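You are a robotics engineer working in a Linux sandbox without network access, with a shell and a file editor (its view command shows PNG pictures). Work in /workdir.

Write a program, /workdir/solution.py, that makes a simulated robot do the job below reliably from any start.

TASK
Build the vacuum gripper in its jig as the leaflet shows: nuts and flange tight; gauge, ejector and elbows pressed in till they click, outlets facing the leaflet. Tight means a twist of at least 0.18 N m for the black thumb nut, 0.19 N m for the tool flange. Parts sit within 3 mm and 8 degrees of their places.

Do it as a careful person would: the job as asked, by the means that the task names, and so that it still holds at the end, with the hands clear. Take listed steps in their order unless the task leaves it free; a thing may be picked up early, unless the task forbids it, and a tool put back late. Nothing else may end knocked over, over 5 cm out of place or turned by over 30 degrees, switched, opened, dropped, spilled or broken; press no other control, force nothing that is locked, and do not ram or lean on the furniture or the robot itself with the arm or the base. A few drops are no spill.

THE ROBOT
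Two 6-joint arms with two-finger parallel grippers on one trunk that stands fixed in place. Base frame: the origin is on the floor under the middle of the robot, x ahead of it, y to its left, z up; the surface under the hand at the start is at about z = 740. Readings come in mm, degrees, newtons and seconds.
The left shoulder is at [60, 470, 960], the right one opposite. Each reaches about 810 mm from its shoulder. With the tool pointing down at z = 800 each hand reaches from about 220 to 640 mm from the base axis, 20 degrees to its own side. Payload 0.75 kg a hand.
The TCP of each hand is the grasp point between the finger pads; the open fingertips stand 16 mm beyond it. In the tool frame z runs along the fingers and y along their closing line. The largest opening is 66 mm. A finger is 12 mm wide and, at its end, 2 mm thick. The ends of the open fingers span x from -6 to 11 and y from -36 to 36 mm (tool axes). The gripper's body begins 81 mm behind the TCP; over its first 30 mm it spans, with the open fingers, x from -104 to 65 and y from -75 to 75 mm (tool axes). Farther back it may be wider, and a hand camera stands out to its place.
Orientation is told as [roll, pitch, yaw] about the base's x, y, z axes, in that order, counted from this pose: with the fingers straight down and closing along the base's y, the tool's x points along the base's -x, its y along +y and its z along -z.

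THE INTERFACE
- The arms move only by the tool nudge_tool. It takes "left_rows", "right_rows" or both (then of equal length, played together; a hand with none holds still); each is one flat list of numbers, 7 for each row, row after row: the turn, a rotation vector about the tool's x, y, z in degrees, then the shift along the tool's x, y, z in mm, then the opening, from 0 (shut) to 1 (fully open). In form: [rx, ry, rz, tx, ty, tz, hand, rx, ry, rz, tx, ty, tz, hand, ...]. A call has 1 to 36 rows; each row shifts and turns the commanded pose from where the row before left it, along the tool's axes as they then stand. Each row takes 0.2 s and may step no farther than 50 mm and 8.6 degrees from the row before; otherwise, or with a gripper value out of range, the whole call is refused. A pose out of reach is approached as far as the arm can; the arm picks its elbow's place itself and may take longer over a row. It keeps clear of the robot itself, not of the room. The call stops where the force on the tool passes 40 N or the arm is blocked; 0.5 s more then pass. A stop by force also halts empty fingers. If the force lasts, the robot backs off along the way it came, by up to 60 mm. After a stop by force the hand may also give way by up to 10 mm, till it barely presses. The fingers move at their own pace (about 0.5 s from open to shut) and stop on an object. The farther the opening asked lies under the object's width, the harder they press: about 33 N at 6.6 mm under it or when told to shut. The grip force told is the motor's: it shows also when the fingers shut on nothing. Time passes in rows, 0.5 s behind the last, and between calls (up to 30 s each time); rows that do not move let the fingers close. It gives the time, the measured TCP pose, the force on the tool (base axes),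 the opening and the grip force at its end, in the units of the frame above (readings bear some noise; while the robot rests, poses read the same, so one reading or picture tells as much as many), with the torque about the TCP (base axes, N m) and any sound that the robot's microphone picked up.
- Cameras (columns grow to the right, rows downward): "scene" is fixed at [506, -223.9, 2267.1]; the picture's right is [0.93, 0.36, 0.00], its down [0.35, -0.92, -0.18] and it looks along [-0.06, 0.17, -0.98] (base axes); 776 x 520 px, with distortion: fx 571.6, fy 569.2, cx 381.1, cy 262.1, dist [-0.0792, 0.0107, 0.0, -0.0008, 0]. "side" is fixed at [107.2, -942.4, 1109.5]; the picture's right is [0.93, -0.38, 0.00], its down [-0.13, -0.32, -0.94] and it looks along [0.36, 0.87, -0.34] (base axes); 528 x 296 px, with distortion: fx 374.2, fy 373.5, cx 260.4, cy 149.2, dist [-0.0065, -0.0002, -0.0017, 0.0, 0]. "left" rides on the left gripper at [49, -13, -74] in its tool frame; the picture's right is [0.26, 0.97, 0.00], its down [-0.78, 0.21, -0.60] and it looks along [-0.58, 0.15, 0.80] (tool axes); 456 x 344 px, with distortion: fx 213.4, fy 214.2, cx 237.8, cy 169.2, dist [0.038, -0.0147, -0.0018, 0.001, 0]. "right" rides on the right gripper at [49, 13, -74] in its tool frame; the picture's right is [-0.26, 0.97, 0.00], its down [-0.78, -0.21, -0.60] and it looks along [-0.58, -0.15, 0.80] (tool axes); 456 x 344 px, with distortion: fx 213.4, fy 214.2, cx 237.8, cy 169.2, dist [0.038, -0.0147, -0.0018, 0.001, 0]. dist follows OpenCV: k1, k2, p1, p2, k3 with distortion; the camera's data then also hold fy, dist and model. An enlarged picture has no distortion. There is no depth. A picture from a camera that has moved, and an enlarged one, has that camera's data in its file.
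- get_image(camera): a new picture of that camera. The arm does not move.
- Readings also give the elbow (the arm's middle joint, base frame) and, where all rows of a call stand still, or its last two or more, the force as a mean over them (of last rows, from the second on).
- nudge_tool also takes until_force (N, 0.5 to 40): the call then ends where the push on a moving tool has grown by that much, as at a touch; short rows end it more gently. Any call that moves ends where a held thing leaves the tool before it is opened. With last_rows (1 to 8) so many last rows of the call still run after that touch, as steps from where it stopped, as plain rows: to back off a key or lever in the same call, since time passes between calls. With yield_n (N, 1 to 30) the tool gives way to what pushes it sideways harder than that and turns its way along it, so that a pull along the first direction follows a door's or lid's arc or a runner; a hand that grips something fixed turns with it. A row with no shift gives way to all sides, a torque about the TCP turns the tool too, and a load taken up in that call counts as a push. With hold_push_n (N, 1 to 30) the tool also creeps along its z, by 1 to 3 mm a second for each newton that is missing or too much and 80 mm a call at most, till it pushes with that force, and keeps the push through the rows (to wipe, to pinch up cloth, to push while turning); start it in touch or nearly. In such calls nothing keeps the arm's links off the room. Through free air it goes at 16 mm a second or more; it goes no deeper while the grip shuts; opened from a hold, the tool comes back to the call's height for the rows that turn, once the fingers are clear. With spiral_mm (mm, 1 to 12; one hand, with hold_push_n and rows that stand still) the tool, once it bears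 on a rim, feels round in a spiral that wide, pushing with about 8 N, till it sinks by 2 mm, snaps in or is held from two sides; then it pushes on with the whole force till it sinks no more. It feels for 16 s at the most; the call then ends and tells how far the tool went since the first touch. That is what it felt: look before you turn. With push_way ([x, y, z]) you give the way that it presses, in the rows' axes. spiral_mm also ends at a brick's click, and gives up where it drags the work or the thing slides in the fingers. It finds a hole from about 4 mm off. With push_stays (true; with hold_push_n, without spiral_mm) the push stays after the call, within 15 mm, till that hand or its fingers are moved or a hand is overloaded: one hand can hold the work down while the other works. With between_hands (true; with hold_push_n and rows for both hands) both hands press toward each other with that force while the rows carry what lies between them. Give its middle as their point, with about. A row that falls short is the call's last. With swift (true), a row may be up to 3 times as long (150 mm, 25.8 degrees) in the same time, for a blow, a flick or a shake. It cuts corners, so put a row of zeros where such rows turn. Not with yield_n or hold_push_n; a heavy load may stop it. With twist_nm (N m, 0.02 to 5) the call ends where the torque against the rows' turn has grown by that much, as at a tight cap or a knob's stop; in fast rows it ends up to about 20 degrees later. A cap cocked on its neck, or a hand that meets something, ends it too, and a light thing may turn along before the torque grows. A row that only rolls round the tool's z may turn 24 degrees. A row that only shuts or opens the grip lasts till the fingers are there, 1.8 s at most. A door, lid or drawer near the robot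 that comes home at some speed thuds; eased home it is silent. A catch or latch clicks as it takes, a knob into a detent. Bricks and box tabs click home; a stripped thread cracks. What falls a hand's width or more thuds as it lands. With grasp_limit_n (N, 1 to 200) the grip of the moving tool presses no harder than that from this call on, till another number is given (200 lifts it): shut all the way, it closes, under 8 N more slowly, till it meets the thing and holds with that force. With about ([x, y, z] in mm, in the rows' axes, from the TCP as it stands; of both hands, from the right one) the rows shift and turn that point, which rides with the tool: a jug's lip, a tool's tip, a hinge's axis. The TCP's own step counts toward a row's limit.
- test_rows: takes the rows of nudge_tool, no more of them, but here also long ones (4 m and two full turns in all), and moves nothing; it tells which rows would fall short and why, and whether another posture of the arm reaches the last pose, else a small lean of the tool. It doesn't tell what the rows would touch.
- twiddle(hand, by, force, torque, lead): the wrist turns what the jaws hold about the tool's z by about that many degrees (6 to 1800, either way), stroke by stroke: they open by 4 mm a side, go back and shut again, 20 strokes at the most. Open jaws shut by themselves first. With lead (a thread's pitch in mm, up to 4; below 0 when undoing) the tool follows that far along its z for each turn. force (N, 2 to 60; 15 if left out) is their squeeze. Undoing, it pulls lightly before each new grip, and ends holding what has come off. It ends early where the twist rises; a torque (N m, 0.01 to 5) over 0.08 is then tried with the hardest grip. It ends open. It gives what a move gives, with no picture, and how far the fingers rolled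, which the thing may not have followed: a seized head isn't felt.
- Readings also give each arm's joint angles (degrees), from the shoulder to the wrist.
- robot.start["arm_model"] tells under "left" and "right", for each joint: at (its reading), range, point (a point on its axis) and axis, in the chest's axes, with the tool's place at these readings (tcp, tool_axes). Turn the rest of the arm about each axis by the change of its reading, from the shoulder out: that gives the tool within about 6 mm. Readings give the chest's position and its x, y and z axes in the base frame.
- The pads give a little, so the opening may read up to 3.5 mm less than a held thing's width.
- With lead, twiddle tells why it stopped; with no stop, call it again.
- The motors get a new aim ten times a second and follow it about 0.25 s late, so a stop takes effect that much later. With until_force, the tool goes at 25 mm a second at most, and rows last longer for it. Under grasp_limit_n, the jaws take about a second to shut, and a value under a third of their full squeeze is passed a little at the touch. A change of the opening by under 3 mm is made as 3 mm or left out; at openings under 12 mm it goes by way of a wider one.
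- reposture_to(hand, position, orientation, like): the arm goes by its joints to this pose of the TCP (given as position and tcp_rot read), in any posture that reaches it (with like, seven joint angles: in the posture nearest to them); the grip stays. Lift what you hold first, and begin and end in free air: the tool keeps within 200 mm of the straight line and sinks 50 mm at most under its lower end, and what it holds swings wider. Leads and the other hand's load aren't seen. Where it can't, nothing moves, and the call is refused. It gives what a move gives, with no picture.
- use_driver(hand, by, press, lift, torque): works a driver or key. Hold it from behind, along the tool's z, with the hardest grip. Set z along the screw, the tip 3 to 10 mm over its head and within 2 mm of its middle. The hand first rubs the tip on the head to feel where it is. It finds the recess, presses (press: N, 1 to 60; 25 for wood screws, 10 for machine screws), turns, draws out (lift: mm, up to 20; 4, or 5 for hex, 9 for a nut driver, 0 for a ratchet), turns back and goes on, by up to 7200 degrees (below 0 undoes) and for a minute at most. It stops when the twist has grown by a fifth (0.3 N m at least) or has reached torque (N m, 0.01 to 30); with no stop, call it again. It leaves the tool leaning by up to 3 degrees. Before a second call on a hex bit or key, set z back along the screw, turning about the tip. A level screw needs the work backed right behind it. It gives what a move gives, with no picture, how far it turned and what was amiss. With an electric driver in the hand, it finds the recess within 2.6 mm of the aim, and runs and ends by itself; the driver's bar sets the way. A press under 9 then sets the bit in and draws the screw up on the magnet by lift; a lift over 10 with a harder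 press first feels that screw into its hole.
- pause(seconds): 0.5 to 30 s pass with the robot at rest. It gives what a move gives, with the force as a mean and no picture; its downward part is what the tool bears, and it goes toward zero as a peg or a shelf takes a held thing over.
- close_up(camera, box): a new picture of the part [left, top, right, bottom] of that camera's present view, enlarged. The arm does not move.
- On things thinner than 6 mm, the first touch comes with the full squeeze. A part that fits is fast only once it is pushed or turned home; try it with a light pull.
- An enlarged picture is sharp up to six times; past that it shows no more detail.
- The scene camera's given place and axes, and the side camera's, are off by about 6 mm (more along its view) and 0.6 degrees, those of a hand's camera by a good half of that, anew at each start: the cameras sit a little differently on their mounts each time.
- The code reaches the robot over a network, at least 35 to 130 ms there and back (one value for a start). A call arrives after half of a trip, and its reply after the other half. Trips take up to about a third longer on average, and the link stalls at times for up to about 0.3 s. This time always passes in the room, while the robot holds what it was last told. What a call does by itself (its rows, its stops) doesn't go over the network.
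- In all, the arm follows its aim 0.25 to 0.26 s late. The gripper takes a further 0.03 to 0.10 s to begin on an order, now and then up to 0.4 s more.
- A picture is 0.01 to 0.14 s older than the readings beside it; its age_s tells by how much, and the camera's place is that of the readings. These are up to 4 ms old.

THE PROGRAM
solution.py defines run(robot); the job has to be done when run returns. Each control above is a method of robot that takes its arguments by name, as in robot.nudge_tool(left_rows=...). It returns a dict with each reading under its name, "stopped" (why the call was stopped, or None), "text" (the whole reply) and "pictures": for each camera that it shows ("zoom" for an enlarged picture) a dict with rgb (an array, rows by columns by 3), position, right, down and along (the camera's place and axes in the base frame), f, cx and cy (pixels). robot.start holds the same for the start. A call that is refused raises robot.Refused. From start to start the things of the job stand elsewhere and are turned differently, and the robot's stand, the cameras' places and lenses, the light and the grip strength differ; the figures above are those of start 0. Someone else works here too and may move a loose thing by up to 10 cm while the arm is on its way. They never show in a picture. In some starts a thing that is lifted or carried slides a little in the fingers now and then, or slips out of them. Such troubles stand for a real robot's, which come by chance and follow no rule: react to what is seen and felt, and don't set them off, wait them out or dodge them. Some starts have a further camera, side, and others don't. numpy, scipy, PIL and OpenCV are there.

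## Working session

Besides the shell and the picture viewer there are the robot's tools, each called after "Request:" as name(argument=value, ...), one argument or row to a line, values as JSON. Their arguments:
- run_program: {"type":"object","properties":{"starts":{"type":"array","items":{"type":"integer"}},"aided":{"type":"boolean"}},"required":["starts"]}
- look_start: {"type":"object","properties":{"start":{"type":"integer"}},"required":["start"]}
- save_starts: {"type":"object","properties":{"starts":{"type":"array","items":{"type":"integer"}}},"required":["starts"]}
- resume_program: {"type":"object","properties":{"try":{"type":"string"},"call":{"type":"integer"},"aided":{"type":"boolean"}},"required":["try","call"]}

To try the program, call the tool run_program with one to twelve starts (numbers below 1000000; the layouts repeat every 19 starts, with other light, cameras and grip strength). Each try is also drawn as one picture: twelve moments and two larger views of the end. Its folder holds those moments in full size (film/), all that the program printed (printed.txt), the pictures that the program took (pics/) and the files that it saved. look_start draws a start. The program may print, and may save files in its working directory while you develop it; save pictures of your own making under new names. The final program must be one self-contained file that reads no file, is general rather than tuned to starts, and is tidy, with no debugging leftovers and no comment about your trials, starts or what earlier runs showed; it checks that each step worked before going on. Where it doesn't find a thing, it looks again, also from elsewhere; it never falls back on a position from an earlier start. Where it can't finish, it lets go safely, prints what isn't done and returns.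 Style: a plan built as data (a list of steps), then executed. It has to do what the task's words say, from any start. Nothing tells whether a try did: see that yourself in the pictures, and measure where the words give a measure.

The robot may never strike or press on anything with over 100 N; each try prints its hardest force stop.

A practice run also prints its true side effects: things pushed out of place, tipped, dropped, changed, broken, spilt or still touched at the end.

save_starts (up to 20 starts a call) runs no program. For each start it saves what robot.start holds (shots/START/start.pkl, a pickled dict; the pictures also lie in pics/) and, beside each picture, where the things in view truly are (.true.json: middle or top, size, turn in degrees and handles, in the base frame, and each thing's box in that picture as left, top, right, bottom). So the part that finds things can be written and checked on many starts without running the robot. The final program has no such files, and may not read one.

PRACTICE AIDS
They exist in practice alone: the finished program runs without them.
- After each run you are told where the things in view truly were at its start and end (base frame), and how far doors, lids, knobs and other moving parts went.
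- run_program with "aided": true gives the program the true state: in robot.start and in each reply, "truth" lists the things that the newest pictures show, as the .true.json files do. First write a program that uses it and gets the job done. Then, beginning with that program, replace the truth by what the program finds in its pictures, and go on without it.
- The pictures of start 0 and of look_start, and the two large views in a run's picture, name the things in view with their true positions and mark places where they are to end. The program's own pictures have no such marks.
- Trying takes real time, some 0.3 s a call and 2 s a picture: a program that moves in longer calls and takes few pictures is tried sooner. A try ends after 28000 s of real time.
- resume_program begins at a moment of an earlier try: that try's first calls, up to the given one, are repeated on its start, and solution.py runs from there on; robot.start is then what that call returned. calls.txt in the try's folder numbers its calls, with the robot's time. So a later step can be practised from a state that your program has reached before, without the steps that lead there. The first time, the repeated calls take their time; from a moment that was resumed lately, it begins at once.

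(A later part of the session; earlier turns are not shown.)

Request:
run_program(
  starts=[133,136,138,191,140,201,203,196,218,220,224,208],
)

```text
start 133: the program ran to its end; ended at 2893 s after 1852 calls; force stops 0; side effects: none; picture: runs/044_start133/film.png
truly, at the start (base frame, mm): suction plunger middle [691.0, 283.0, 788.0], turned -151.0 degrees; blue spring middle [530.0, 293.0, 756.0], turned -170.0 degrees; suction plunger middle [437.0, 322.0, 788.0], turned 93.0 degrees; blue spring middle [430.0, 544.0, 756.0], turned 105.0 degrees; suction plunger middle [317.0, 191.0, 788.0], turned 164.0 degrees; blue spring middle [313.0, 358.0, 756.0], turned 104.0 degrees; suction plunger middle [258.0, 477.0, 788.0], turned -143.0 degrees; blue spring middle [539.0, 497.0, 756.0], turned -169.0 degrees; vacuum bar middle [542.0, 51.0, 750.0], turned -87.0 degrees; black thumb nut middle [603.0, -385.0, 747.0], turned -18.0 degrees; black thumb nut middle [546.0, -384.0, 747.0], turned -170.0 degrees; black thumb nut middle [238.0, -98.0, 747.0], turned -14.0 degrees; black thumb nut middle [329.0, -146.0, 747.0], turned 163.0 degrees; tool flange middle [323.0, 95.0, 766.0], turned 61.0 degrees; vacuum gauge middle [261.0, -397.0, 763.0], turned 18.0 degrees; vacuum ejector middle [485.0, -184.0, 750.0], turned -41.0 degrees
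truly, at the end (base frame, mm): suction plunger middle [421.0, 186.0, 796.0], turned -92.0 degrees; blue spring middle [421.0, 185.0, 792.0], turned 127.0 degrees; suction plunger middle [420.0, 5.0, 796.0], turned -1.0 degrees; suction plunger middle [420.0, 95.0, 796.0], turned -2.0 degrees; blue spring middle [419.0, -86.0, 792.0], turned -7.0 degrees; suction plunger middle [419.0, -86.0, 796.0], turned -1.0 degrees; blue spring middle [420.0, 95.0, 792.0], turned -67.0 degrees; vacuum bar middle [420.0, 50.0, 818.0], turned -90.0 degrees; black thumb nut middle [419.0, -86.0, 835.0], turned -55.0 degrees; black thumb nut middle [420.0, 5.0, 835.0], turned 118.0 degrees; black thumb nut middle [420.0, 95.0, 835.0], turned 99.0 degrees; black thumb nut middle [421.0, 186.0, 835.0], turned -124.0 degrees; tool flange middle [420.0, 50.0, 842.0], turned 112.0 degrees; vacuum gauge middle [420.0, 140.0, 839.0], turned -103.0 degrees; vacuum ejector middle [430.0, -41.0, 836.0], turned -91.0 degrees; hose elbow middle [430.0, 228.0, 835.0], turned -90.0 degrees
place the nut at +45 mm: dropped
place the nut at -135 mm: dropped
The vacuum gripper is built.

start 136: the program ran to its end; ended at 4905 s after 4124 calls; force stops 0; side effects: none; picture: runs/044_start136/film.png
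truly, at the start (base frame, mm): suction plunger middle [562.0, 332.0, 788.0], turned 174.0 degrees; blue spring middle [383.0, 433.0, 756.0], turned 44.0 degrees; suction plunger middle [285.0, 565.0, 788.0], turned 13.0 degrees; blue spring middle [417.0, 577.0, 756.0], turned -33.0 degrees; suction plunger middle [528.0, 496.0, 788.0], turned 158.0 degrees; blue spring middle [335.0, 292.0, 756.0], turned 54.0 degrees; suction plunger middle [296.0, 458.0, 788.0], turned 65.0 degrees; blue spring middle [320.0, 381.0, 756.0], turned 45.0 degrees; vacuum bar middle [574.0, 96.0, 750.0], turned -82.0 degrees; black thumb nut middle [534.0, -424.0, 747.0], turned -126.0 degrees; black thumb nut middle [313.0, 185.0, 747.0], turned 84.0 degrees; black thumb nut middle [245.0, -321.0, 747.0], turned 151.0 degrees; black thumb nut middle [425.0, -439.0, 747.0], turned 61.0 degrees; tool flange middle [279.0, -162.0, 766.0], turned 110.0 degrees; vacuum gauge middle [288.0, -234.0, 763.0], turned 91.0 degrees; vacuum ejector middle [283.0, -40.0, 750.0], turned 107.0 degrees
truly, at the end (base frame, mm): suction plunger middle [420.0, 145.0, 796.0], turned -2.0 degrees; blue spring middle [419.0, 145.0, 792.0], turned 82.0 degrees; suction plunger middle [419.0, 236.0, 796.0], turned -92.0 degrees; blue spring middle [420.0, -36.0, 792.0], turned 150.0 degrees; suction plunger middle [420.0, 55.0, 796.0], turned -92.0 degrees; blue spring middle [420.0, 54.0, 792.0], turned -7.0 degrees; suction plunger middle [419.0, -36.0, 796.0], turned 178.0 degrees; blue spring middle [420.0, 235.0, 792.0], turned 128.0 degrees; vacuum bar middle [420.0, 101.0, 818.0], turned -90.0 degrees; black thumb nut middle [420.0, 55.0, 835.0], turned 159.0 degrees; black thumb nut middle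 [419.0, 236.0, 835.0], turned -50.0 degrees; black thumb nut middle [419.0, -36.0, 835.0], turned 134.0 degrees; black thumb nut middle [420.0, 145.0, 835.0], turned 27.0 degrees; tool flange middle [271.0, -159.0, 758.0], turned 111.0 degrees; vacuum gauge middle [288.0, -234.0, 763.0], turned 91.0 degrees; vacuum ejector middle [281.0, -38.0, 750.0], turned 122.0 degrees
place the nut at -45 mm: dropped
place the nut at +45 mm: dropped
place the nut at -135 mm: dropped
place the nut at -135 mm: the nut does not go in
place the nut at -135 mm: the nut does not go in
place the nut at -135 mm: the nut does not go in
place the nut at -135 mm: the nut does not go in
place the nut at -135 mm: the nut does not go in
place the nut at +135 mm: the nut is not held as planned
place the nut at +135 mm: dropped
place the flange at +0 mm: the hand met something
place the flange at +0 mm: no flange was found
place the flange at +0 mm: no flange was found
place the flange at +0 mm: no flange was found
place the flange at +0 mm: no flange was found
place the flange at +0 mm: no flange was found
place the flange at +0 mm: no flange was found
place the flange at +0 mm: no flange was found
Not done: place the flange at +0 mm; tighten the flange at +0 mm; place the gauge at +90 mm; press the gauge at +90 mm; place the ejector at -90 mm; press the ejector at -90 mm; place the elbow at +177 mm; press the elbow at +177 mm; place the elbow at -177 mm; press the elbow at -177 mm

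start 138: the program ran to its end; ended at 2943 s after 1921 calls; force stops 0; side effects: none; picture: runs/044_start138/film.png
truly, at the start (base frame, mm): suction plunger middle [283.0, 239.0, 788.0], turned -52.0 degrees; blue spring middle [289.0, 323.0, 756.0], turned 27.0 degrees; suction plunger middle [383.0, 595.0, 788.0], turned 169.0 degrees; blue spring middle [359.0, 417.0, 756.0], turned 148.0 degrees; suction plunger middle [260.0, 464.0, 788.0], turned -9.0 degrees; blue spring middle [363.0, 473.0, 756.0], turned -12.0 degrees; suction plunger middle [548.0, 344.0, 788.0], turned -101.0 degrees; blue spring middle [243.0, 625.0, 756.0], turned -121.0 degrees; vacuum bar middle [440.0, 157.0, 750.0], turned 93.0 degrees; black thumb nut middle [209.0, -87.0, 747.0], turned -36.0 degrees; black thumb nut middle [539.0, -218.0, 747.0], turned -17.0 degrees; black thumb nut middle [272.0, -176.0, 747.0], turned 167.0 degrees; black thumb nut middle [203.0, -254.0, 747.0], turned -51.0 degrees; tool flange middle [225.0, 137.0, 766.0], turned 38.0 degrees; vacuum gauge middle [315.0, -77.0, 763.0], turned -79.0 degrees; vacuum ejector middle [232.0, 18.0, 750.0], turned 23.0 degrees
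truly, at the end (base frame, mm): suction plunger middle [369.0, 14.0, 796.0], turned 179.0 degrees; blue spring middle [369.0, 14.0, 792.0], turned 163.0 degrees; suction plunger middle [370.0, 195.0, 796.0], turned 88.0 degrees; blue spring middle [370.0, 195.0, 792.0], turned 83.0 degrees; suction plunger middle [371.0, 286.0, 796.0], turned 88.0 degrees; blue spring middle [370.0, 105.0, 792.0], turned -90.0 degrees; suction plunger middle [370.0, 105.0, 796.0], turned -91.0 degrees; blue spring middle [370.0, 285.0, 792.0], turned -53.0 degrees; vacuum bar middle [370.0, 150.0, 818.0], turned -90.0 degrees; black thumb nut middle [370.0, 195.0, 835.0], turned 36.0 degrees; black thumb nut middle [370.0, 105.0, 835.0], turned -96.0 degrees; black thumb nut middle [371.0, 286.0, 835.0], turned -45.0 degrees; black thumb nut middle [369.0, 14.0, 835.0], turned 155.0 degrees; tool flange middle [370.0, 150.0, 842.0], turned -39.0 degrees; vacuum gauge middle [370.0, 241.0, 839.0], turned -139.0 degrees; vacuum ejector middle [381.0, 60.0, 836.0], turned -90.0 degrees
place the nut at -45 mm: dropped
place the nut at -135 mm: dropped
place the nut at +135 mm: dropped
place the nut at +135 mm: the fingers did not get round the nut
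The vacuum gripper is built.

start 191: the program ran to its end; ended at 2445 s after 1596 calls; force stops 0; side effects: none; picture: runs/044_start191/film.png
truly, at the start (base frame, mm): suction plunger middle [309.0, -67.0, 788.0], turned 126.0 degrees; blue spring middle [290.0, 303.0, 756.0], turned -87.0 degrees; suction plunger middle [317.0, 450.0, 788.0], turned -147.0 degrees; blue spring middle [596.0, -137.0, 756.0], turned 36.0 degrees; suction plunger middle [558.0, 338.0, 788.0], turned -78.0 degrees; blue spring middle [291.0, 371.0, 756.0], turned -128.0 degrees; suction plunger middle [339.0, 108.0, 788.0], turned 83.0 degrees; blue spring middle [471.0, 44.0, 756.0], turned -178.0 degrees; vacuum bar middle [526.0, 7.0, 750.0], turned -89.0 degrees; black thumb nut middle [284.0, -260.0, 747.0], turned -87.0 degrees; black thumb nut middle [541.0, -236.0, 747.0], turned -98.0 degrees; black thumb nut middle [489.0, -565.0, 747.0], turned 73.0 degrees; black thumb nut middle [252.0, -350.0, 747.0], turned -85.0 degrees; tool flange middle [248.0, -158.0, 766.0], turned 74.0 degrees; vacuum gauge middle [338.0, -587.0, 763.0], turned 130.0 degrees; vacuum ejector middle [334.0, -326.0, 750.0], turned -54.0 degrees
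truly, at the end (base frame, mm): suction plunger middle [420.0, -95.0, 796.0], turned -2.0 degrees; blue spring middle [420.0, -5.0, 792.0], turned 49.0 degrees; suction plunger middle [421.0, 85.0, 796.0], turned -90.0 degrees; blue spring middle [419.0, -96.0, 792.0], turned -8.0 degrees; suction plunger middle [420.0, -5.0, 797.0], turned -92.0 degrees; blue spring middle [419.0, -185.0, 792.0], turned -160.0 degrees; suction plunger middle [419.0, -186.0, 796.0], turned -1.0 degrees; blue spring middle [420.0, 85.0, 792.0], turned -57.0 degrees; vacuum bar middle [420.0, -50.0, 818.0], turned -90.0 degrees; black thumb nut middle [420.0, -95.0, 835.0], turned 121.0 degrees; black thumb nut middle [420.0, -5.0, 835.0], turned -162.0 degrees; black thumb nut middle [663.0, 42.0, 747.0], turned 100.0 degrees; black thumb nut middle [419.0, -186.0, 835.0], turned 16.0 degrees; tool flange middle [248.0, -158.0, 766.0], turned 74.0 degrees; vacuum gauge middle [338.0, -587.0, 763.0], turned 130.0 degrees; vacuum ejector middle [334.0, -326.0, 750.0], turned -54.0 degrees
place the spring at +135 mm: the fingers did not get round the spring
place the nut at -45 mm: dropped
place the nut at +45 mm: dropped
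place the nut at +135 mm: dropped
place the nut at +135 mm: the hand met something
place the nut at +135 mm: the nut is not held as planned
place the nut at +135 mm: the nut is not held as planned
place the nut at +135 mm: no hand can take the nut to its place
place the nut at +135 mm: no hand can take the nut to its place
place the nut at +135 mm: no hand can take the nut to its place
place the nut at +135 mm: no hand can take the nut to its place
Not done: place the nut at +135 mm; tighten the nut at +135 mm; place the flange at +0 mm; tighten the flange at +0 mm; place the gauge at +90 mm; press the gauge at +90 mm; place the ejector at -90 mm; press the ejector at -90 mm; place the elbow at +177 mm; press the elbow at +177 mm; place the elbow at -177 mm; press the elbow at -177 mm

start 140: the program ran to its end; ended at 3182 s after 2001 calls; force stops 0; side effects: none; picture: runs/044_start140/film.png
truly, at the start (base frame, mm): suction plunger middle [550.0, 300.0, 788.0], turned 47.0 degrees; blue spring middle [536.0, 568.0, 756.0], turned -165.0 degrees; suction plunger middle [461.0, 492.0, 788.0], turned 77.0 degrees; blue spring middle [265.0, 203.0, 756.0], turned -1.0 degrees; suction plunger middle [311.0, 404.0, 788.0], turned -102.0 degrees; blue spring middle [399.0, 320.0, 756.0], turned 12.0 degrees; suction plunger middle [460.0, 412.0, 788.0], turned 79.0 degrees; blue spring middle [641.0, 405.0, 756.0], turned 176.0 degrees; vacuum bar middle [578.0, 46.0, 750.0], turned -92.0 degrees; black thumb nut middle [326.0, 91.0, 747.0], turned -21.0 degrees; black thumb nut middle [246.0, -53.0, 747.0], turned 55.0 degrees; black thumb nut middle [316.0, -421.0, 747.0], turned 53.0 degrees; black thumb nut middle [658.0, -232.0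, 747.0], turned 92.0 degrees; tool flange middle [411.0, -436.0, 766.0], turned -84.0 degrees; vacuum gauge middle [252.0, -321.0, 763.0], turned 42.0 degrees; vacuum ejector middle [634.0, -344.0, 750.0], turned -139.0 degrees
truly, at the end (base frame, mm): suction plunger middle [420.0, 95.0, 796.0], turned 89.0 degrees; blue spring middle [420.0, 6.0, 792.0], turned -76.0 degrees; suction plunger middle [420.0, 5.0, 796.0], turned -91.0 degrees; blue spring middle [420.0, -86.0, 792.0], turned -144.0 degrees; suction plunger middle [419.0, -86.0, 796.0], turned 89.0 degrees; blue spring middle [420.0, 95.0, 792.0], turned 82.0 degrees; suction plunger middle [420.0, 186.0, 796.0], turned -1.0 degrees; blue spring middle [421.0, 185.0, 792.0], turned -163.0 degrees; vacuum bar middle [420.0, 50.0, 818.0], turned -90.0 degrees; black thumb nut middle [420.0, 5.0, 835.0], turned -124.0 degrees; black thumb nut middle [420.0, 95.0, 835.0], turned -97.0 degrees; black thumb nut middle [419.0, -86.0, 835.0], turned -4.0 degrees; black thumb nut middle [420.0, 186.0, 835.0], turned -18.0 degrees; tool flange middle [420.0, 50.0, 842.0], turned 51.0 degrees; vacuum gauge middle [420.0, 141.0, 839.0], turned -48.0 degrees; vacuum ejector middle [431.0, -40.0, 836.0], turned -91.0 degrees
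tighten the nut at -45 mm: the fingers do not hold what they are to turn
The vacuum gripper is built.

start 201: the program ran to its end; ended at 3424 s after 2208 calls; force stops 0; side effects: none; picture: runs/044_start201/film.png
truly, at the start (base frame, mm): suction plunger middle [658.0, 160.0, 788.0], turned 61.0 degrees; blue spring middle [590.0, 97.0, 756.0], turned 68.0 degrees; suction plunger middle [465.0, 256.0, 788.0], turned 56.0 degrees; blue spring middle [385.0, 5.0, 756.0], turned -139.0 degrees; suction plunger middle [649.0, 291.0, 788.0], turned -86.0 degrees; blue spring middle [673.0, 456.0, 756.0], turned -5.0 degrees; suction plunger middle [510.0, 427.0, 788.0], turned 1.0 degrees; blue spring middle [382.0, 79.0, 756.0], turned -17.0 degrees; vacuum bar middle [646.0, -139.0, 750.0], turned 93.0 degrees; black thumb nut middle [294.0, 6.0, 747.0], turned -78.0 degrees; black thumb nut middle [339.0, -519.0, 747.0], turned 9.0 degrees; black thumb nut middle [367.0, -214.0, 747.0], turned -92.0 degrees; black thumb nut middle [311.0, -135.0, 747.0], turned 61.0 degrees; tool flange middle [547.0, -102.0, 766.0], turned 61.0 degrees; vacuum gauge middle [320.0, -291.0, 760.0], turned -94.0 degrees; vacuum ejector middle [565.0, -521.0, 750.0], turned -4.0 degrees
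truly, at the end (base frame, mm): suction plunger middle [469.0, 136.0, 796.0], turned 89.0 degrees; blue spring middle [469.0, 136.0, 792.0], turned 112.0 degrees; suction plunger middle [471.0, -45.0, 796.0], turned -1.0 degrees; blue spring middle [471.0, -45.0, 792.0], turned -67.0 degrees; suction plunger middle [470.0, -136.0, 796.0], turned -91.0 degrees; blue spring middle [470.0, -136.0, 792.0], turned -23.0 degrees; suction plunger middle [469.0, 45.0, 796.0], turned 89.0 degrees; blue spring middle [470.0, 45.0, 792.0], turned -6.0 degrees; vacuum bar middle [470.0, 0.0, 818.0], turned -90.0 degrees; black thumb nut middle [469.0, 45.0, 835.0], turned 12.0 degrees; black thumb nut middle [470.0, -136.0, 835.0], turned -71.0 degrees; black thumb nut middle [469.0, 136.0, 835.0], turned -6.0 degrees; black thumb nut middle [471.0, -45.0, 835.0], turned -91.0 degrees; tool flange middle [470.0, 0.0, 842.0], turned -44.0 degrees; vacuum gauge middle [470.0, 91.0, 839.0], turned 168.0 degrees; vacuum ejector middle [481.0, -90.0, 836.0], turned -90.0 degrees
The vacuum gripper is built.

start 203: the program ran to its end; ended at 4342 s after 3006 calls; force stops 0; side effects: none; picture: runs/044_start203/film.png
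truly, at the start (base frame, mm): suction plunger middle [399.0, 33.0, 788.0], turned 58.0 degrees; blue spring middle [338.0, 51.0, 756.0], turned 0.0 degrees; suction plunger middle [417.0, 193.0, 788.0], turned 180.0 degrees; blue spring middle [488.0, 352.0, 756.0], turned -52.0 degrees; suction plunger middle [621.0, 373.0, 788.0], turned 89.0 degrees; blue spring middle [684.0, 349.0, 756.0], turned -40.0 degrees; suction plunger middle [378.0, 452.0, 788.0], turned -97.0 degrees; blue spring middle [510.0, 428.0, 756.0], turned 150.0 degrees; vacuum bar middle [629.0, 95.0, 750.0], turned -92.0 degrees; black thumb nut middle [394.0, -71.0, 747.0], turned -33.0 degrees; black thumb nut middle [484.0, -539.0, 747.0], turned -13.0 degrees; black thumb nut middle [348.0, -184.0, 747.0], turned -110.0 degrees; black thumb nut middle [398.0, -302.0, 747.0], turned -30.0 degrees; tool flange middle [690.0, -401.0, 766.0], turned -137.0 degrees; vacuum gauge middle [420.0, -192.0, 763.0], turned -29.0 degrees; vacuum ejector middle [685.0, -337.0, 750.0], turned 126.0 degrees
truly, at the end (base frame, mm): suction plunger middle [520.0, -45.0, 796.0], turned 88.0 degrees; blue spring middle [520.0, -46.0, 792.0], turned 87.0 degrees; suction plunger middle [519.0, -136.0, 796.0], turned 178.0 degrees; blue spring middle [520.0, 45.0, 792.0], turned -22.0 degrees; suction plunger middle [520.0, 45.0, 796.0], turned 88.0 degrees; blue spring middle [521.0, 136.0, 792.0], turned 36.0 degrees; suction plunger middle [521.0, 136.0, 796.0], turned 178.0 degrees; blue spring middle [519.0, -136.0, 792.0], turned 176.0 degrees; vacuum bar middle [520.0, 0.0, 818.0], turned -90.0 degrees; black thumb nut middle [520.0, 45.0, 835.0], turned -40.0 degrees; black thumb nut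 middle [520.0, -45.0, 835.0], turned -84.0 degrees; black thumb nut middle [521.0, 136.0, 835.0], turned -127.0 degrees; black thumb nut middle [519.0, -136.0, 835.0], turned -89.0 degrees; tool flange middle [520.0, 0.0, 842.0], turned -45.0 degrees; vacuum gauge middle [521.0, 90.0, 839.0], turned -90.0 degrees; vacuum ejector middle [530.0, -91.0, 836.0], turned -91.0 degrees
place the spring at -45 mm: the spring is not where it was
tighten the flange at +0 mm: the flange is not home
tighten the flange at +0 mm: it does not get tight
The vacuum gripper is built.

start 196: the program ran to its end; ended at 3776 s after 2393 calls; force stops 1, the hardest at 40 N; side effects: none; picture: runs/044_start196/film.png
truly, at the start (base frame, mm): suction plunger middle [516.0, 259.0, 788.0], turned -84.0 degrees; blue spring middle [699.0, 416.0, 756.0], turned -132.0 degrees; suction plunger middle [367.0, 87.0, 788.0], turned 24.0 degrees; blue spring middle [580.0, 370.0, 756.0], turned 107.0 degrees; suction plunger middle [395.0, -5.0, 788.0], turned -37.0 degrees; blue spring middle [406.0, 266.0, 756.0], turned 84.0 degrees; suction plunger middle [479.0, 402.0, 788.0], turned 49.0 degrees; blue spring middle [496.0, 332.0, 756.0], turned 102.0 degrees; vacuum bar middle [586.0, 55.0, 750.0], turned -90.0 degrees; black thumb nut middle [288.0, -310.0, 747.0], turned 111.0 degrees; black thumb nut middle [693.0, -379.0, 747.0], turned -130.0 degrees; black thumb nut middle [379.0, -387.0, 747.0], turned -90.0 degrees; black thumb nut middle [389.0, -484.0, 747.0], turned 42.0 degrees; tool flange middle [480.0, -503.0, 766.0], turned 159.0 degrees; vacuum gauge middle [719.0, -457.0, 763.0], turned 3.0 degrees; vacuum ejector middle [336.0, -215.0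, 750.0], turned 132.0 degrees
truly, at the end (base frame, mm): suction plunger middle [470.0, 136.0, 796.0], turned -1.0 degrees; blue spring middle [469.0, 135.0, 792.0], turned -99.0 degrees; suction plunger middle [470.0, -136.0, 796.0], turned 89.0 degrees; blue spring middle [470.0, -46.0, 792.0], turned 130.0 degrees; suction plunger middle [471.0, -45.0, 796.0], turned -1.0 degrees; blue spring middle [470.0, -136.0, 792.0], turned -177.0 degrees; suction plunger middle [470.0, 45.0, 796.0], turned -1.0 degrees; blue spring middle [470.0, 45.0, 792.0], turned 156.0 degrees; vacuum bar middle [470.0, 0.0, 818.0], turned -90.0 degrees; black thumb nut middle [470.0, 45.0, 835.0], turned 31.0 degrees; black thumb nut middle [470.0, 136.0, 835.0], turned -43.0 degrees; black thumb nut middle [470.0, -136.0, 835.0], turned -2.0 degrees; black thumb nut middle [471.0, -45.0, 835.0], turned 144.0 degrees; tool flange middle [470.0, 0.0, 842.0], turned -90.0 degrees; vacuum gauge middle [469.0, 91.0, 839.0], turned 34.0 degrees; vacuum ejector middle [481.0, -90.0, 836.0], turned -91.0 degrees
place the bar at +0 mm: the hand met something
tighten the nut at +45 mm: the fingers do not hold what they are to turn
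The vacuum gripper is built.

start 218: the program ran to its end; ended at 2260 s after 1486 calls; force stops 0; side effects: none; picture: runs/044_start218/film.png
truly, at the start (base frame, mm): suction plunger middle [367.0, 126.0, 788.0], turned -69.0 degrees; blue spring middle [587.0, 322.0, 756.0], turned -46.0 degrees; suction plunger middle [422.0, 446.0, 788.0], turned 121.0 degrees; blue spring middle [652.0, 119.0, 756.0], turned 81.0 degrees; suction plunger middle [403.0, 293.0, 788.0], turned -71.0 degrees; blue spring middle [564.0, 257.0, 756.0], turned -109.0 degrees; suction plunger middle [575.0, 385.0, 788.0], turned 117.0 degrees; blue spring middle [523.0, 554.0, 756.0], turned -21.0 degrees; vacuum bar middle [567.0, 25.0, 750.0], turned -95.0 degrees; black thumb nut middle [342.0, -207.0, 747.0], turned 89.0 degrees; black thumb nut middle [353.0, 14.0, 747.0], turned 144.0 degrees; black thumb nut middle [378.0, -260.0, 747.0], turned -10.0 degrees; black thumb nut middle [720.0, -289.0, 747.0], turned -34.0 degrees; tool flange middle [668.0, -111.0, 766.0], turned -138.0 degrees; vacuum gauge middle [379.0, -66.0, 763.0], turned 155.0 degrees; vacuum ejector middle [305.0, -406.0, 750.0], turned -153.0 degrees
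truly, at the end (base frame, mm): suction plunger middle [469.0, 95.0, 796.0], turned 89.0 degrees; blue spring middle [469.0, 95.0, 792.0], turned 90.0 degrees; suction plunger middle [470.0, 186.0, 796.0], turned 88.0 degrees; blue spring middle [470.0, 185.0, 792.0], turned 176.0 degrees; suction plunger middle [470.0, -86.0, 796.0], turned 178.0 degrees; blue spring middle [470.0, -87.0, 792.0], turned -68.0 degrees; suction plunger middle [470.0, 5.0, 796.0], turned -1.0 degrees; blue spring middle [469.0, 5.0, 792.0], turned -152.0 degrees; vacuum bar middle [470.0, 50.0, 818.0], turned -90.0 degrees; black thumb nut middle [469.0, 95.0, 835.0], turned 161.0 degrees; black thumb nut middle [470.0, 5.0, 835.0], turned 48.0 degrees; black thumb nut middle [470.0, -86.0, 835.0], turned 95.0 degrees; black thumb nut middle [470.0, 186.0, 835.0], turned -38.0 degrees; tool flange middle [619.0, -57.0, 766.0], turned -139.0 degrees; vacuum gauge middle [379.0, -66.0, 763.0], turned 155.0 degrees; vacuum ejector middle [305.0, -406.0, 750.0], turned -153.0 degrees
place the flange at +0 mm: the flange is not where it was
place the flange at +0 mm: no hand can take the flange to its place
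place the flange at +0 mm: no hand can take the flange to its place
place the flange at +0 mm: no hand can take the flange to its place
place the flange at +0 mm: no hand can take the flange to its place
place the flange at +0 mm: no hand can take the flange to its place
place the flange at +0 mm: no hand can take the flange to its place
place the flange at +0 mm: no hand can take the flange to its place
Not done: place the flange at +0 mm; tighten the flange at +0 mm; place the gauge at +90 mm; press the gauge at +90 mm; place the ejector at -90 mm; press the ejector at -90 mm; place the elbow at +177 mm; press the elbow at +177 mm; place the elbow at -177 mm; press the elbow at -177 mm

start 220: the program ran to its end; ended at 3815 s after 2445 calls; force stops 0; side effects: none; picture: runs/044_start220/film.png
truly, at the start (base frame, mm): suction plunger middle [658.0, 160.0, 788.0], turned 61.0 degrees; blue spring middle [590.0, 96.0, 756.0], turned 68.0 degrees; suction plunger middle [465.0, 256.0, 788.0], turned 56.0 degrees; blue spring middle [385.0, 5.0, 756.0], turned -139.0 degrees; suction plunger middle [649.0, 291.0, 788.0], turned -86.0 degrees; blue spring middle [673.0, 455.0, 756.0], turned -5.0 degrees; suction plunger middle [510.0, 427.0, 788.0], turned 1.0 degrees; blue spring middle [382.0, 79.0, 756.0], turned -17.0 degrees; vacuum bar middle [646.0, -140.0, 750.0], turned 93.0 degrees; black thumb nut middle [294.0, 6.0, 747.0], turned -78.0 degrees; black thumb nut middle [339.0, -520.0, 747.0], turned 9.0 degrees; black thumb nut middle [367.0, -214.0, 747.0], turned -92.0 degrees; black thumb nut middle [311.0, -135.0, 747.0], turned 61.0 degrees; tool flange middle [547.0, -102.0, 766.0], turned 61.0 degrees; vacuum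 gauge middle [320.0, -291.0, 760.0], turned -94.0 degrees; vacuum ejector middle [565.0, -521.0, 750.0], turned -4.0 degrees
truly, at the end (base frame, mm): suction plunger middle [471.0, 136.0, 796.0], turned 88.0 degrees; blue spring middle [471.0, 136.0, 792.0], turned 158.0 degrees; suction plunger middle [471.0, 45.0, 796.0], turned 88.0 degrees; blue spring middle [470.0, -46.0, 792.0], turned -70.0 degrees; suction plunger middle [469.0, -136.0, 796.0], turned -92.0 degrees; blue spring middle [470.0, -136.0, 792.0], turned -27.0 degrees; suction plunger middle [470.0, -45.0, 796.0], turned 88.0 degrees; blue spring middle [471.0, 45.0, 792.0], turned -18.0 degrees; vacuum bar middle [470.0, -1.0, 818.0], turned -90.0 degrees; black thumb nut middle [471.0, 45.0, 835.0], turned -145.0 degrees; black thumb nut middle [469.0, -136.0, 835.0], turned 154.0 degrees; black thumb nut middle [471.0, 136.0, 835.0], turned -8.0 degrees; black thumb nut middle [470.0, -45.0, 835.0], turned -99.0 degrees; tool flange middle [470.0, -1.0, 842.0], turned -7.0 degrees; vacuum gauge middle [471.0, 90.0, 839.0], turned 169.0 degrees; vacuum ejector middle [480.0, -91.0, 836.0], turned -91.0 degrees
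tighten the nut at +45 mm: the fingers do not hold what they are to turn
tighten the flange at +0 mm: the flange is not home
tighten the flange at +0 mm: it does not get tight
The vacuum gripper is built.

start 224: the program ran to its end; ended at 3368 s after 2183 calls; force stops 0; side effects: none; picture: runs/044_start224/film.png
truly, at the start (base frame, mm): suction plunger middle [325.0, 408.0, 788.0], turned -158.0 degrees; blue spring middle [639.0, 340.0, 756.0], turned 172.0 degrees; suction plunger middle [450.0, 628.0, 788.0], turned 84.0 degrees; blue spring middle [566.0, 283.0, 756.0], turned -89.0 degrees; suction plunger middle [315.0, 94.0, 788.0], turned 54.0 degrees; blue spring middle [551.0, 501.0, 756.0], turned -117.0 degrees; suction plunger middle [583.0, 411.0, 788.0], turned 61.0 degrees; blue spring middle [567.0, 333.0, 756.0], turned 33.0 degrees; vacuum bar middle [628.0, 96.0, 750.0], turned -86.0 degrees; black thumb nut middle [650.0, -171.0, 747.0], turned 39.0 degrees; black thumb nut middle [321.0, -402.0, 747.0], turned -144.0 degrees; black thumb nut middle [365.0, -32.0, 747.0], turned 136.0 degrees; black thumb nut middle [360.0, -272.0, 747.0], turned 159.0 degrees; tool flange middle [659.0, -283.0, 766.0], turned 15.0 degrees; vacuum gauge middle [351.0, -99.0, 763.0], turned -138.0 degrees; vacuum ejector middle [308.0, -182.0, 750.0], turned -95.0 degrees
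truly, at the end (base frame, mm): suction plunger middle [470.0, 55.0, 796.0], turned -91.0 degrees; blue spring middle [470.0, -36.0, 792.0], turned -128.0 degrees; suction plunger middle [470.0, 145.0, 796.0], turned -2.0 degrees; blue spring middle [471.0, 235.0, 792.0], turned -136.0 degrees; suction plunger middle [470.0, -36.0, 796.0], turned -2.0 degrees; blue spring middle [470.0, 55.0, 792.0], turned -40.0 degrees; suction plunger middle [471.0, 236.0, 796.0], turned 88.0 degrees; blue spring middle [469.0, 145.0, 792.0], turned -25.0 degrees; vacuum bar middle [470.0, 100.0, 818.0], turned -90.0 degrees; black thumb nut middle [471.0, 236.0, 835.0], turned -40.0 degrees; black thumb nut middle [470.0, -36.0, 835.0], turned 86.0 degrees; black thumb nut middle [470.0, 55.0, 835.0], turned 121.0 degrees; black thumb nut middle [470.0, 145.0, 835.0], turned -163.0 degrees; tool flange middle [470.0, 100.0, 842.0], turned 119.0 degrees; vacuum gauge middle [470.0, 190.0, 839.0], turned -123.0 degrees; vacuum ejector middle [481.0, 9.0, 836.0], turned -90.0 degrees
The vacuum gripper is built.

start 208: the program ran to its end; ended at 3060 s after 1831 calls; force stops 0; side effects: none; picture: runs/044_start208/film.png
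truly, at the start (base frame, mm): suction plunger middle [290.0, 47.0, 788.0], turned -87.0 degrees; blue spring middle [600.0, -27.0, 756.0], turned -90.0 degrees; suction plunger middle [335.0, 178.0, 788.0], turned 148.0 degrees; blue spring middle [244.0, 144.0, 756.0], turned 158.0 degrees; suction plunger middle [590.0, 416.0, 788.0], turned -134.0 degrees; blue spring middle [476.0, 95.0, 756.0], turned 99.0 degrees; suction plunger middle [447.0, 346.0, 788.0], turned -32.0 degrees; blue spring middle [467.0, 162.0, 756.0], turned 14.0 degrees; vacuum bar middle [546.0, -1.0, 750.0], turned -88.0 degrees; black thumb nut middle [247.0, -494.0, 747.0], turned 158.0 degrees; black thumb nut middle [629.0, -499.0, 747.0], turned 64.0 degrees; black thumb nut middle [302.0, -427.0, 747.0], turned -168.0 degrees; black thumb nut middle [251.0, -331.0, 747.0], turned -149.0 degrees; tool flange middle [294.0, -42.0, 766.0], turned 163.0 degrees; vacuum gauge middle [544.0, -462.0, 763.0], turned -1.0 degrees; vacuum ejector middle [325.0, -230.0, 750.0], turned -115.0 degrees
truly, at the end (base frame, mm): suction plunger middle [420.0, -95.0, 796.0], turned -91.0 degrees; blue spring middle [421.0, -186.0, 792.0], turned -137.0 degrees; suction plunger middle [421.0, -186.0, 796.0], turned 179.0 degrees; blue spring middle [420.0, -96.0, 792.0], turned 37.0 degrees; suction plunger middle [420.0, 86.0, 796.0], turned 89.0 degrees; blue spring middle [419.0, 85.0, 792.0], turned -96.0 degrees; suction plunger middle [421.0, -5.0, 796.0], turned -1.0 degrees; blue spring middle [421.0, -5.0, 792.0], turned 140.0 degrees; vacuum bar middle [421.0, -50.0, 818.0], turned -90.0 degrees; black thumb nut middle [420.0, 86.0, 835.0], turned 34.0 degrees; black thumb nut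 middle [420.0, -95.0, 835.0], turned 123.0 degrees; black thumb nut middle [421.0, -5.0, 835.0], turned 88.0 degrees; black thumb nut middle [421.0, -186.0, 835.0], turned -59.0 degrees; tool flange middle [421.0, -50.0, 842.0], turned -113.0 degrees; vacuum gauge middle [420.0, 41.0, 839.0], turned 118.0 degrees; vacuum ejector middle [432.0, -141.0, 836.0], turned -90.0 degrees
The vacuum gripper is built.
```

```bash
cd /workdir; for s in 203 220; do echo == $s; awk '/^STEP 19/,/^STEP 21/' runs/044_start$s/out.txt | cut -c1-250; done
```

```text
== 203
STEP 19 place the flange at +0 mm  call 1989 t 3040 real 3538 cpu 101
  hop c1989 flange right g6 lean 33/33 from [ 692. -394.   -0.] to [522.   7.  81.] yaw -104
    #127 measure flange 0.95 n150 [ 0.1  0.7 -2.2 -0.2  0.1  0. ]
    lower c2001 n5 take left -1.3 [ 2.   0.9  1.3  0.1 -0.5  0.1] F[-6.3 -0.7  2.3] M[-0.02  0.06 -0.06] w64.4
    #128 inspect flange 0.98 n146 [-0.8  0.6  0.7  0.1  0.9 -0. ]
    held [ 1.8  0.5  0.6  0.8 -0.7 -0. ] w48.6
    #129 inspect flange 1.00 n127 [-0.   0.5 -0.2  1.2  0.1  0.1]
    held [0.8 0.2 0.4 0.5 0.4 0. ] w48.6
    #130 locate work 0.99 n155 [-0.1 -0.3  0.8 -0.1 -0.1  0.1]
    lower c2036 n15 insert left 5.9 [ 0.  -0.2 -5.9  0.2  0.2  0.1] F[-0.9 -3.3  7.8] M[-0.22  0.43  0.02] w48.6
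    #131 locate work 1.00 n193 [ 0.  -0.2  0.7  0.  -0.1  0.2]
    #132 examine flange 0.96 n132 [ 0.1  0.8 -2.4  0.4  0.2  0. ]
STEP 20 tighten the flange at +0 mm  call 2041 t 3114 real 3595 cpu 102
    #133 locate work 0.87 n156 [-0.5  0.5  1.3  0.2  0.3  0.4]
    [2056 nudge_tool] stopped in row 22 (left hand): the torque grew by the amount asked; the commanded pose is now the measured one
    screw left 33 80.0 togo 1379 free 0.12 57s:-0.09 0.50
    #134 locate work 0.87 n157 [-0.7 -0.2  1.4  0.1 -0.   0.3]
    #135 locate work 0.82 n157 [-0.7 -0.4  1.3  0.  -0.2  0.3]
    #136 examine flange 0.68 n198 [ 0.8 -0.4  4.7 -0.   0.7  0. ]
!!! tighten the flange at +0 mm: the flange is not home ['perform', 'tighten'] call 2064
  survey c2078 jig(521,7) hol(547,-338) lea(780,8) gau(421,-185) eje(687,-329/89) elb(359,-360/89) elb(430,-456/89)
    #137 locate work 0.79 n151 [-0.9  0.3  1.3  0.2  0.1  0.3]
    [2093 nudge_tool] stopped in row 3 (left hand): the torque grew by the amount asked; the commanded pose is now the measured one
    [2113 nudge_tool] stopped in row 3 (left hand): the torque grew by the amount asked; the commanded pose is now the measured one
    [2132 nudge_tool] stopped in row 14 (left hand): the torque grew by the amount asked; the commanded pose is now the measured one
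    [2153 nudge_tool] stopped in row 9 (left hand): the torque grew by the amount asked; the commanded pose is now the measured one
    [2171 nudge_tool] stopped in row 3 (left hand): the torque grew by the amount asked; the commanded pose is now the measured one
    [2189 nudge_tool] stopped in row 3 (left hand): the torque grew by the amount asked; the commanded pose is now the measured one
    [2207 nudge_tool] stopped in row 3 (left hand): the torque grew by the amount asked; the commanded pose is now the measured one
    [2227 nudge_tool] stopped in row 3 (left hand): the torque grew by the amount asked; the commanded pose is now the measured one
    [2249 nudge_tool] stopped in row 3 (left hand): the torque grew by the amount asked; the commanded pose is now the measured one
    [2269 nudge_tool] stopped in row 3 (left hand): the torque grew by the amount asked; the commanded pose is now the measured one
    [2290 nudge_tool] stopped in row 3 (left hand): the torque grew by the amount asked; the commanded pose is now the measured one
    [2308 nudge_tool] stopped in row 3 (left hand): the torque grew by the amount asked; the commanded pose is now the measured one
    [2328 nudge_tool] stopped in row 3 (left hand): the torque grew by the amount asked; the commanded pose is now the measured one
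    screw left 33 80.0 togo -1034 free 0.02 -0.03 0.11 0.18 62:-0.08 0s:0.02 -0.28 -0.23 -0.07 -0.13 -0.20 -0.15 -0.11 0.06 60:-0.03
!!! tighten the flange at +0 mm: it does not get tight ['perform', 'tighten', 'run'] call 2339
  survey c2354 jig(521,7) hol(547,-338) lea(780,8) gau(421,-185) eje(687,-329/89) elb(359,-360/89) elb(430,-456/89)
    #138 locate work 0.86 n149 [-1.3  0.9  1.2  0.3  0.3  0.3]
    [2369 nudge_tool] stopped in row 3 (left hand): the torque grew by the amount asked; the commanded pose is now the measured one
    [2389 nudge_tool] stopped in row 3 (left hand): the torque grew by the amount asked; the commanded pose is now the measured one
    [2410 nudge_tool] stopped in row 3 (left hand): the torque grew by the amount asked; the commanded pose is now the measured one
    [2432 nudge_tool] stopped in row 3 (left hand): the torque grew by the amount asked; the commanded pose is now the measured one
    [2455 nudge_tool] stopped in row 12 (left hand): the torque grew by the amount asked; the commanded pose is now the measured one
    [2464 nudge_tool] stopped in row 7 (left hand): the torque grew by the amount asked; the commanded pose is now the measured one
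    screw left 33 80.0 togo -362 free -0.02 0.09 0.10 61:0.01 13s:-0.16 0.08 0.16 0.20 0.18 0.16 0.21 0.22 0.33 12s:-0.11 0.46
    #139 locate work 0.87 n150 [ 0.1  0.   1.7 -0.  -0.1  0.2]
    #140 locate work 0.88 n151 [ 0.2 -0.3  1.8 -0.1 -0.1  0.1]
    #141 examine flange 0.69 n195 [ 0.7 -0.5 -0.7 -0.   0.5 -0. ]
STEP 21 place the gauge at +90 mm  call 2472 t 3750 real 4414 cpu 118
== 220
STEP 19 place the flange at +0 mm  call 1546 t 2638 real 2970 cpu 126
  hop c1546 flange right g5 lean 33/33 from [ 567. -104.   -0.] to [491.  -2.  81.] yaw 44
    #125 measure flange 0.73 n191 [-1.2  1.7 -0.5  0.1  0.4 -0. ]
    #126 measure flange 0.71 n189 [-0.1  0.3 -0.2  0.1  0.2  0. ]
    lower c1558 n5 take left -1.5 [ 0.9  0.8  1.5  0.2 -0.3  0.2] F[6.6 3.4 1.1] M[-0.03  0.12 -0.01] w64.3
    #127 inspect flange 0.86 n215 [ 0.1 -0.5  0.8 -0.1 -0.   0.2]
    held [-0.  -0.1  2.7 -0.2  0.   0.2] w48.3
    #128 inspect flange 0.80 n225 [-0.2 -0.1 -0.  -0.4 -0.2  0.2]
    held [-0.2 -0.2  2.6 -0.7  0.1  0.4] w48.3
    #129 locate work 0.89 n125 [-1.1  0.4  1.  -0.2  0.4 -0.1]
    lower c1576 n10 insert left 7.9 [-0.3 -0.4 -7.9 -0.2 -0.2 -0.4] F[-4.7 -4.7  6.1] M[-0.19  0.19  0.11] w48.3
    #130 locate work 0.87 n138 [-0.6  0.6  0.9 -0.1  0.1 -0.1]
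    #131 examine flange 0.77 n197 [ 0.1 -0.   0.6 -0.3  0.1  0. ]
STEP 20 tighten the flange at +0 mm  call 1581 t 2688 real 3013 cpu 128
    #132 locate work 0.86 n122 [-1.   0.1  0.9 -0.2  0.2 -0.1]
    [1594 nudge_tool] stopped in row 24 (right hand): the torque grew by the amount asked; the commanded pose is now the measured one
    [1623 nudge_tool] stopped in row 24 (right hand): the torque grew by the amount asked; the commanded pose is now the measured one
    screw right 33 120.0 togo 1248 free 0.11 0.29 0.32 0.31 0.34 0.37 0.40 0.30 52:0.10 61s:-0.19 0.37 0.36 0.23 0.32 0.45
    #133 locate work 0.91 n119 [-0.6 -0.2  1.  -0.3  0.1  0. ]
    #134 locate work 0.75 n118 [-0.5 -0.3  0.9 -0.3  0.2  0. ]
    #135 examine flange 0.79 n196 [ 0.2  0.3  5.  -0.3  0.1  0. ]
!!! tighten the flange at +0 mm: the flange is not home ['perform', 'tighten'] call 1635
  survey c1646 jig(490,-2) hol(454,-349) lea(838,-4) eje(584,-526/90) elb(357,-46/89) elb(586,-224/90) gau(336,-293/90)
    #136 locate work 0.75 n115 [-1.7 -0.2  0.7 -0.4  0.4 -0.2]
    [1657 nudge_tool] stopped in row 3 (right hand): the torque grew by the amount asked; the commanded pose is now the measured one
    [1680 nudge_tool] stopped in row 3 (right hand): the torque grew by the amount asked; the commanded pose is now the measured one
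    [1699 nudge_tool] stopped in row 16 (right hand): the torque grew by the amount asked; the commanded pose is now the measured one
    [1718 nudge_tool] stopped in row 17 (right hand): the torque grew by the amount asked; the commanded pose is now the measured one
    [1742 nudge_tool] stopped in row 18 (right hand): the torque grew by the amount asked; the commanded pose is now the measured one
    [1764 nudge_tool] stopped in row 25 (right hand): the torque grew by the amount asked; the commanded pose is now the measured one
    [1785 nudge_tool] stopped in row 2 (right hand): the torque grew by the amount asked; the commanded pose is now the measured one
    [1805 nudge_tool] stopped in row 3 (right hand): the torque grew by the amount asked; the commanded pose is now the measured one
    [1823 nudge_tool] stopped in row 3 (right hand): the torque grew by the amount asked; the commanded pose is now the measured one
    [1842 nudge_tool] stopped in row 27 (right hand): the torque grew by the amount asked; the commanded pose is now the measured one
    [1869 nudge_tool] stopped in row 3 (right hand): the torque grew by the amount asked; the commanded pose is now the measured one
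    screw right 22 100.0 togo -1068 free -0.04 0.03 0.05 0.07 38:-0.00 0s:0.01 -0.10 -0.09 -0.05 -0.07 -0.11 -0.09 -0.09 -0.07 75:-0.07
!!! tighten the flange at +0 mm: it does not get tight ['perform', 'tighten', 'run'] call 1880
  survey c1891 jig(490,-2) hol(454,-349) lea(838,-4) eje(584,-526/90) elb(357,-46/89) elb(586,-224/90) gau(336,-293/90)
    #137 locate work 0.92 n104 [-1.5 -0.5  0.9 -0.2  0.3 -0.3]
    [1905 nudge_tool] stopped in row 24 (right hand): the torque grew by the amount asked; the commanded pose is now the measured one
    [1922 nudge_tool] stopped in row 16 (right hand): the torque grew by the amount asked; the commanded pose is now the measured one
    [1931 nudge_tool] stopped in row 17 (right hand): the torque grew by the amount asked; the commanded pose is now the measured one
    screw right 22 100.0 togo -181 free 0.13 0.09 0.17 34:0.15 23s:-0.12 -0.02 -0.01 -0.10 -0.01 0.02 -0.01 -0.07 -0.00 39s:-0.15 0.61
    #138 locate work 0.90 n105 [-0.2  0.6  0.4  0.1 -0.1 -0.1]
    #139 locate work 0.90 n105 [-0.2  0.5  0.4  0.1 -0.1 -0.2]
    #140 examine flange 0.84 n188 [-0.3  0.  -0.4 -0.6  0.8 -0. ]
STEP 21 place the gauge at +90 mm  call 1939 t 3260 real 3851 cpu 146
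```

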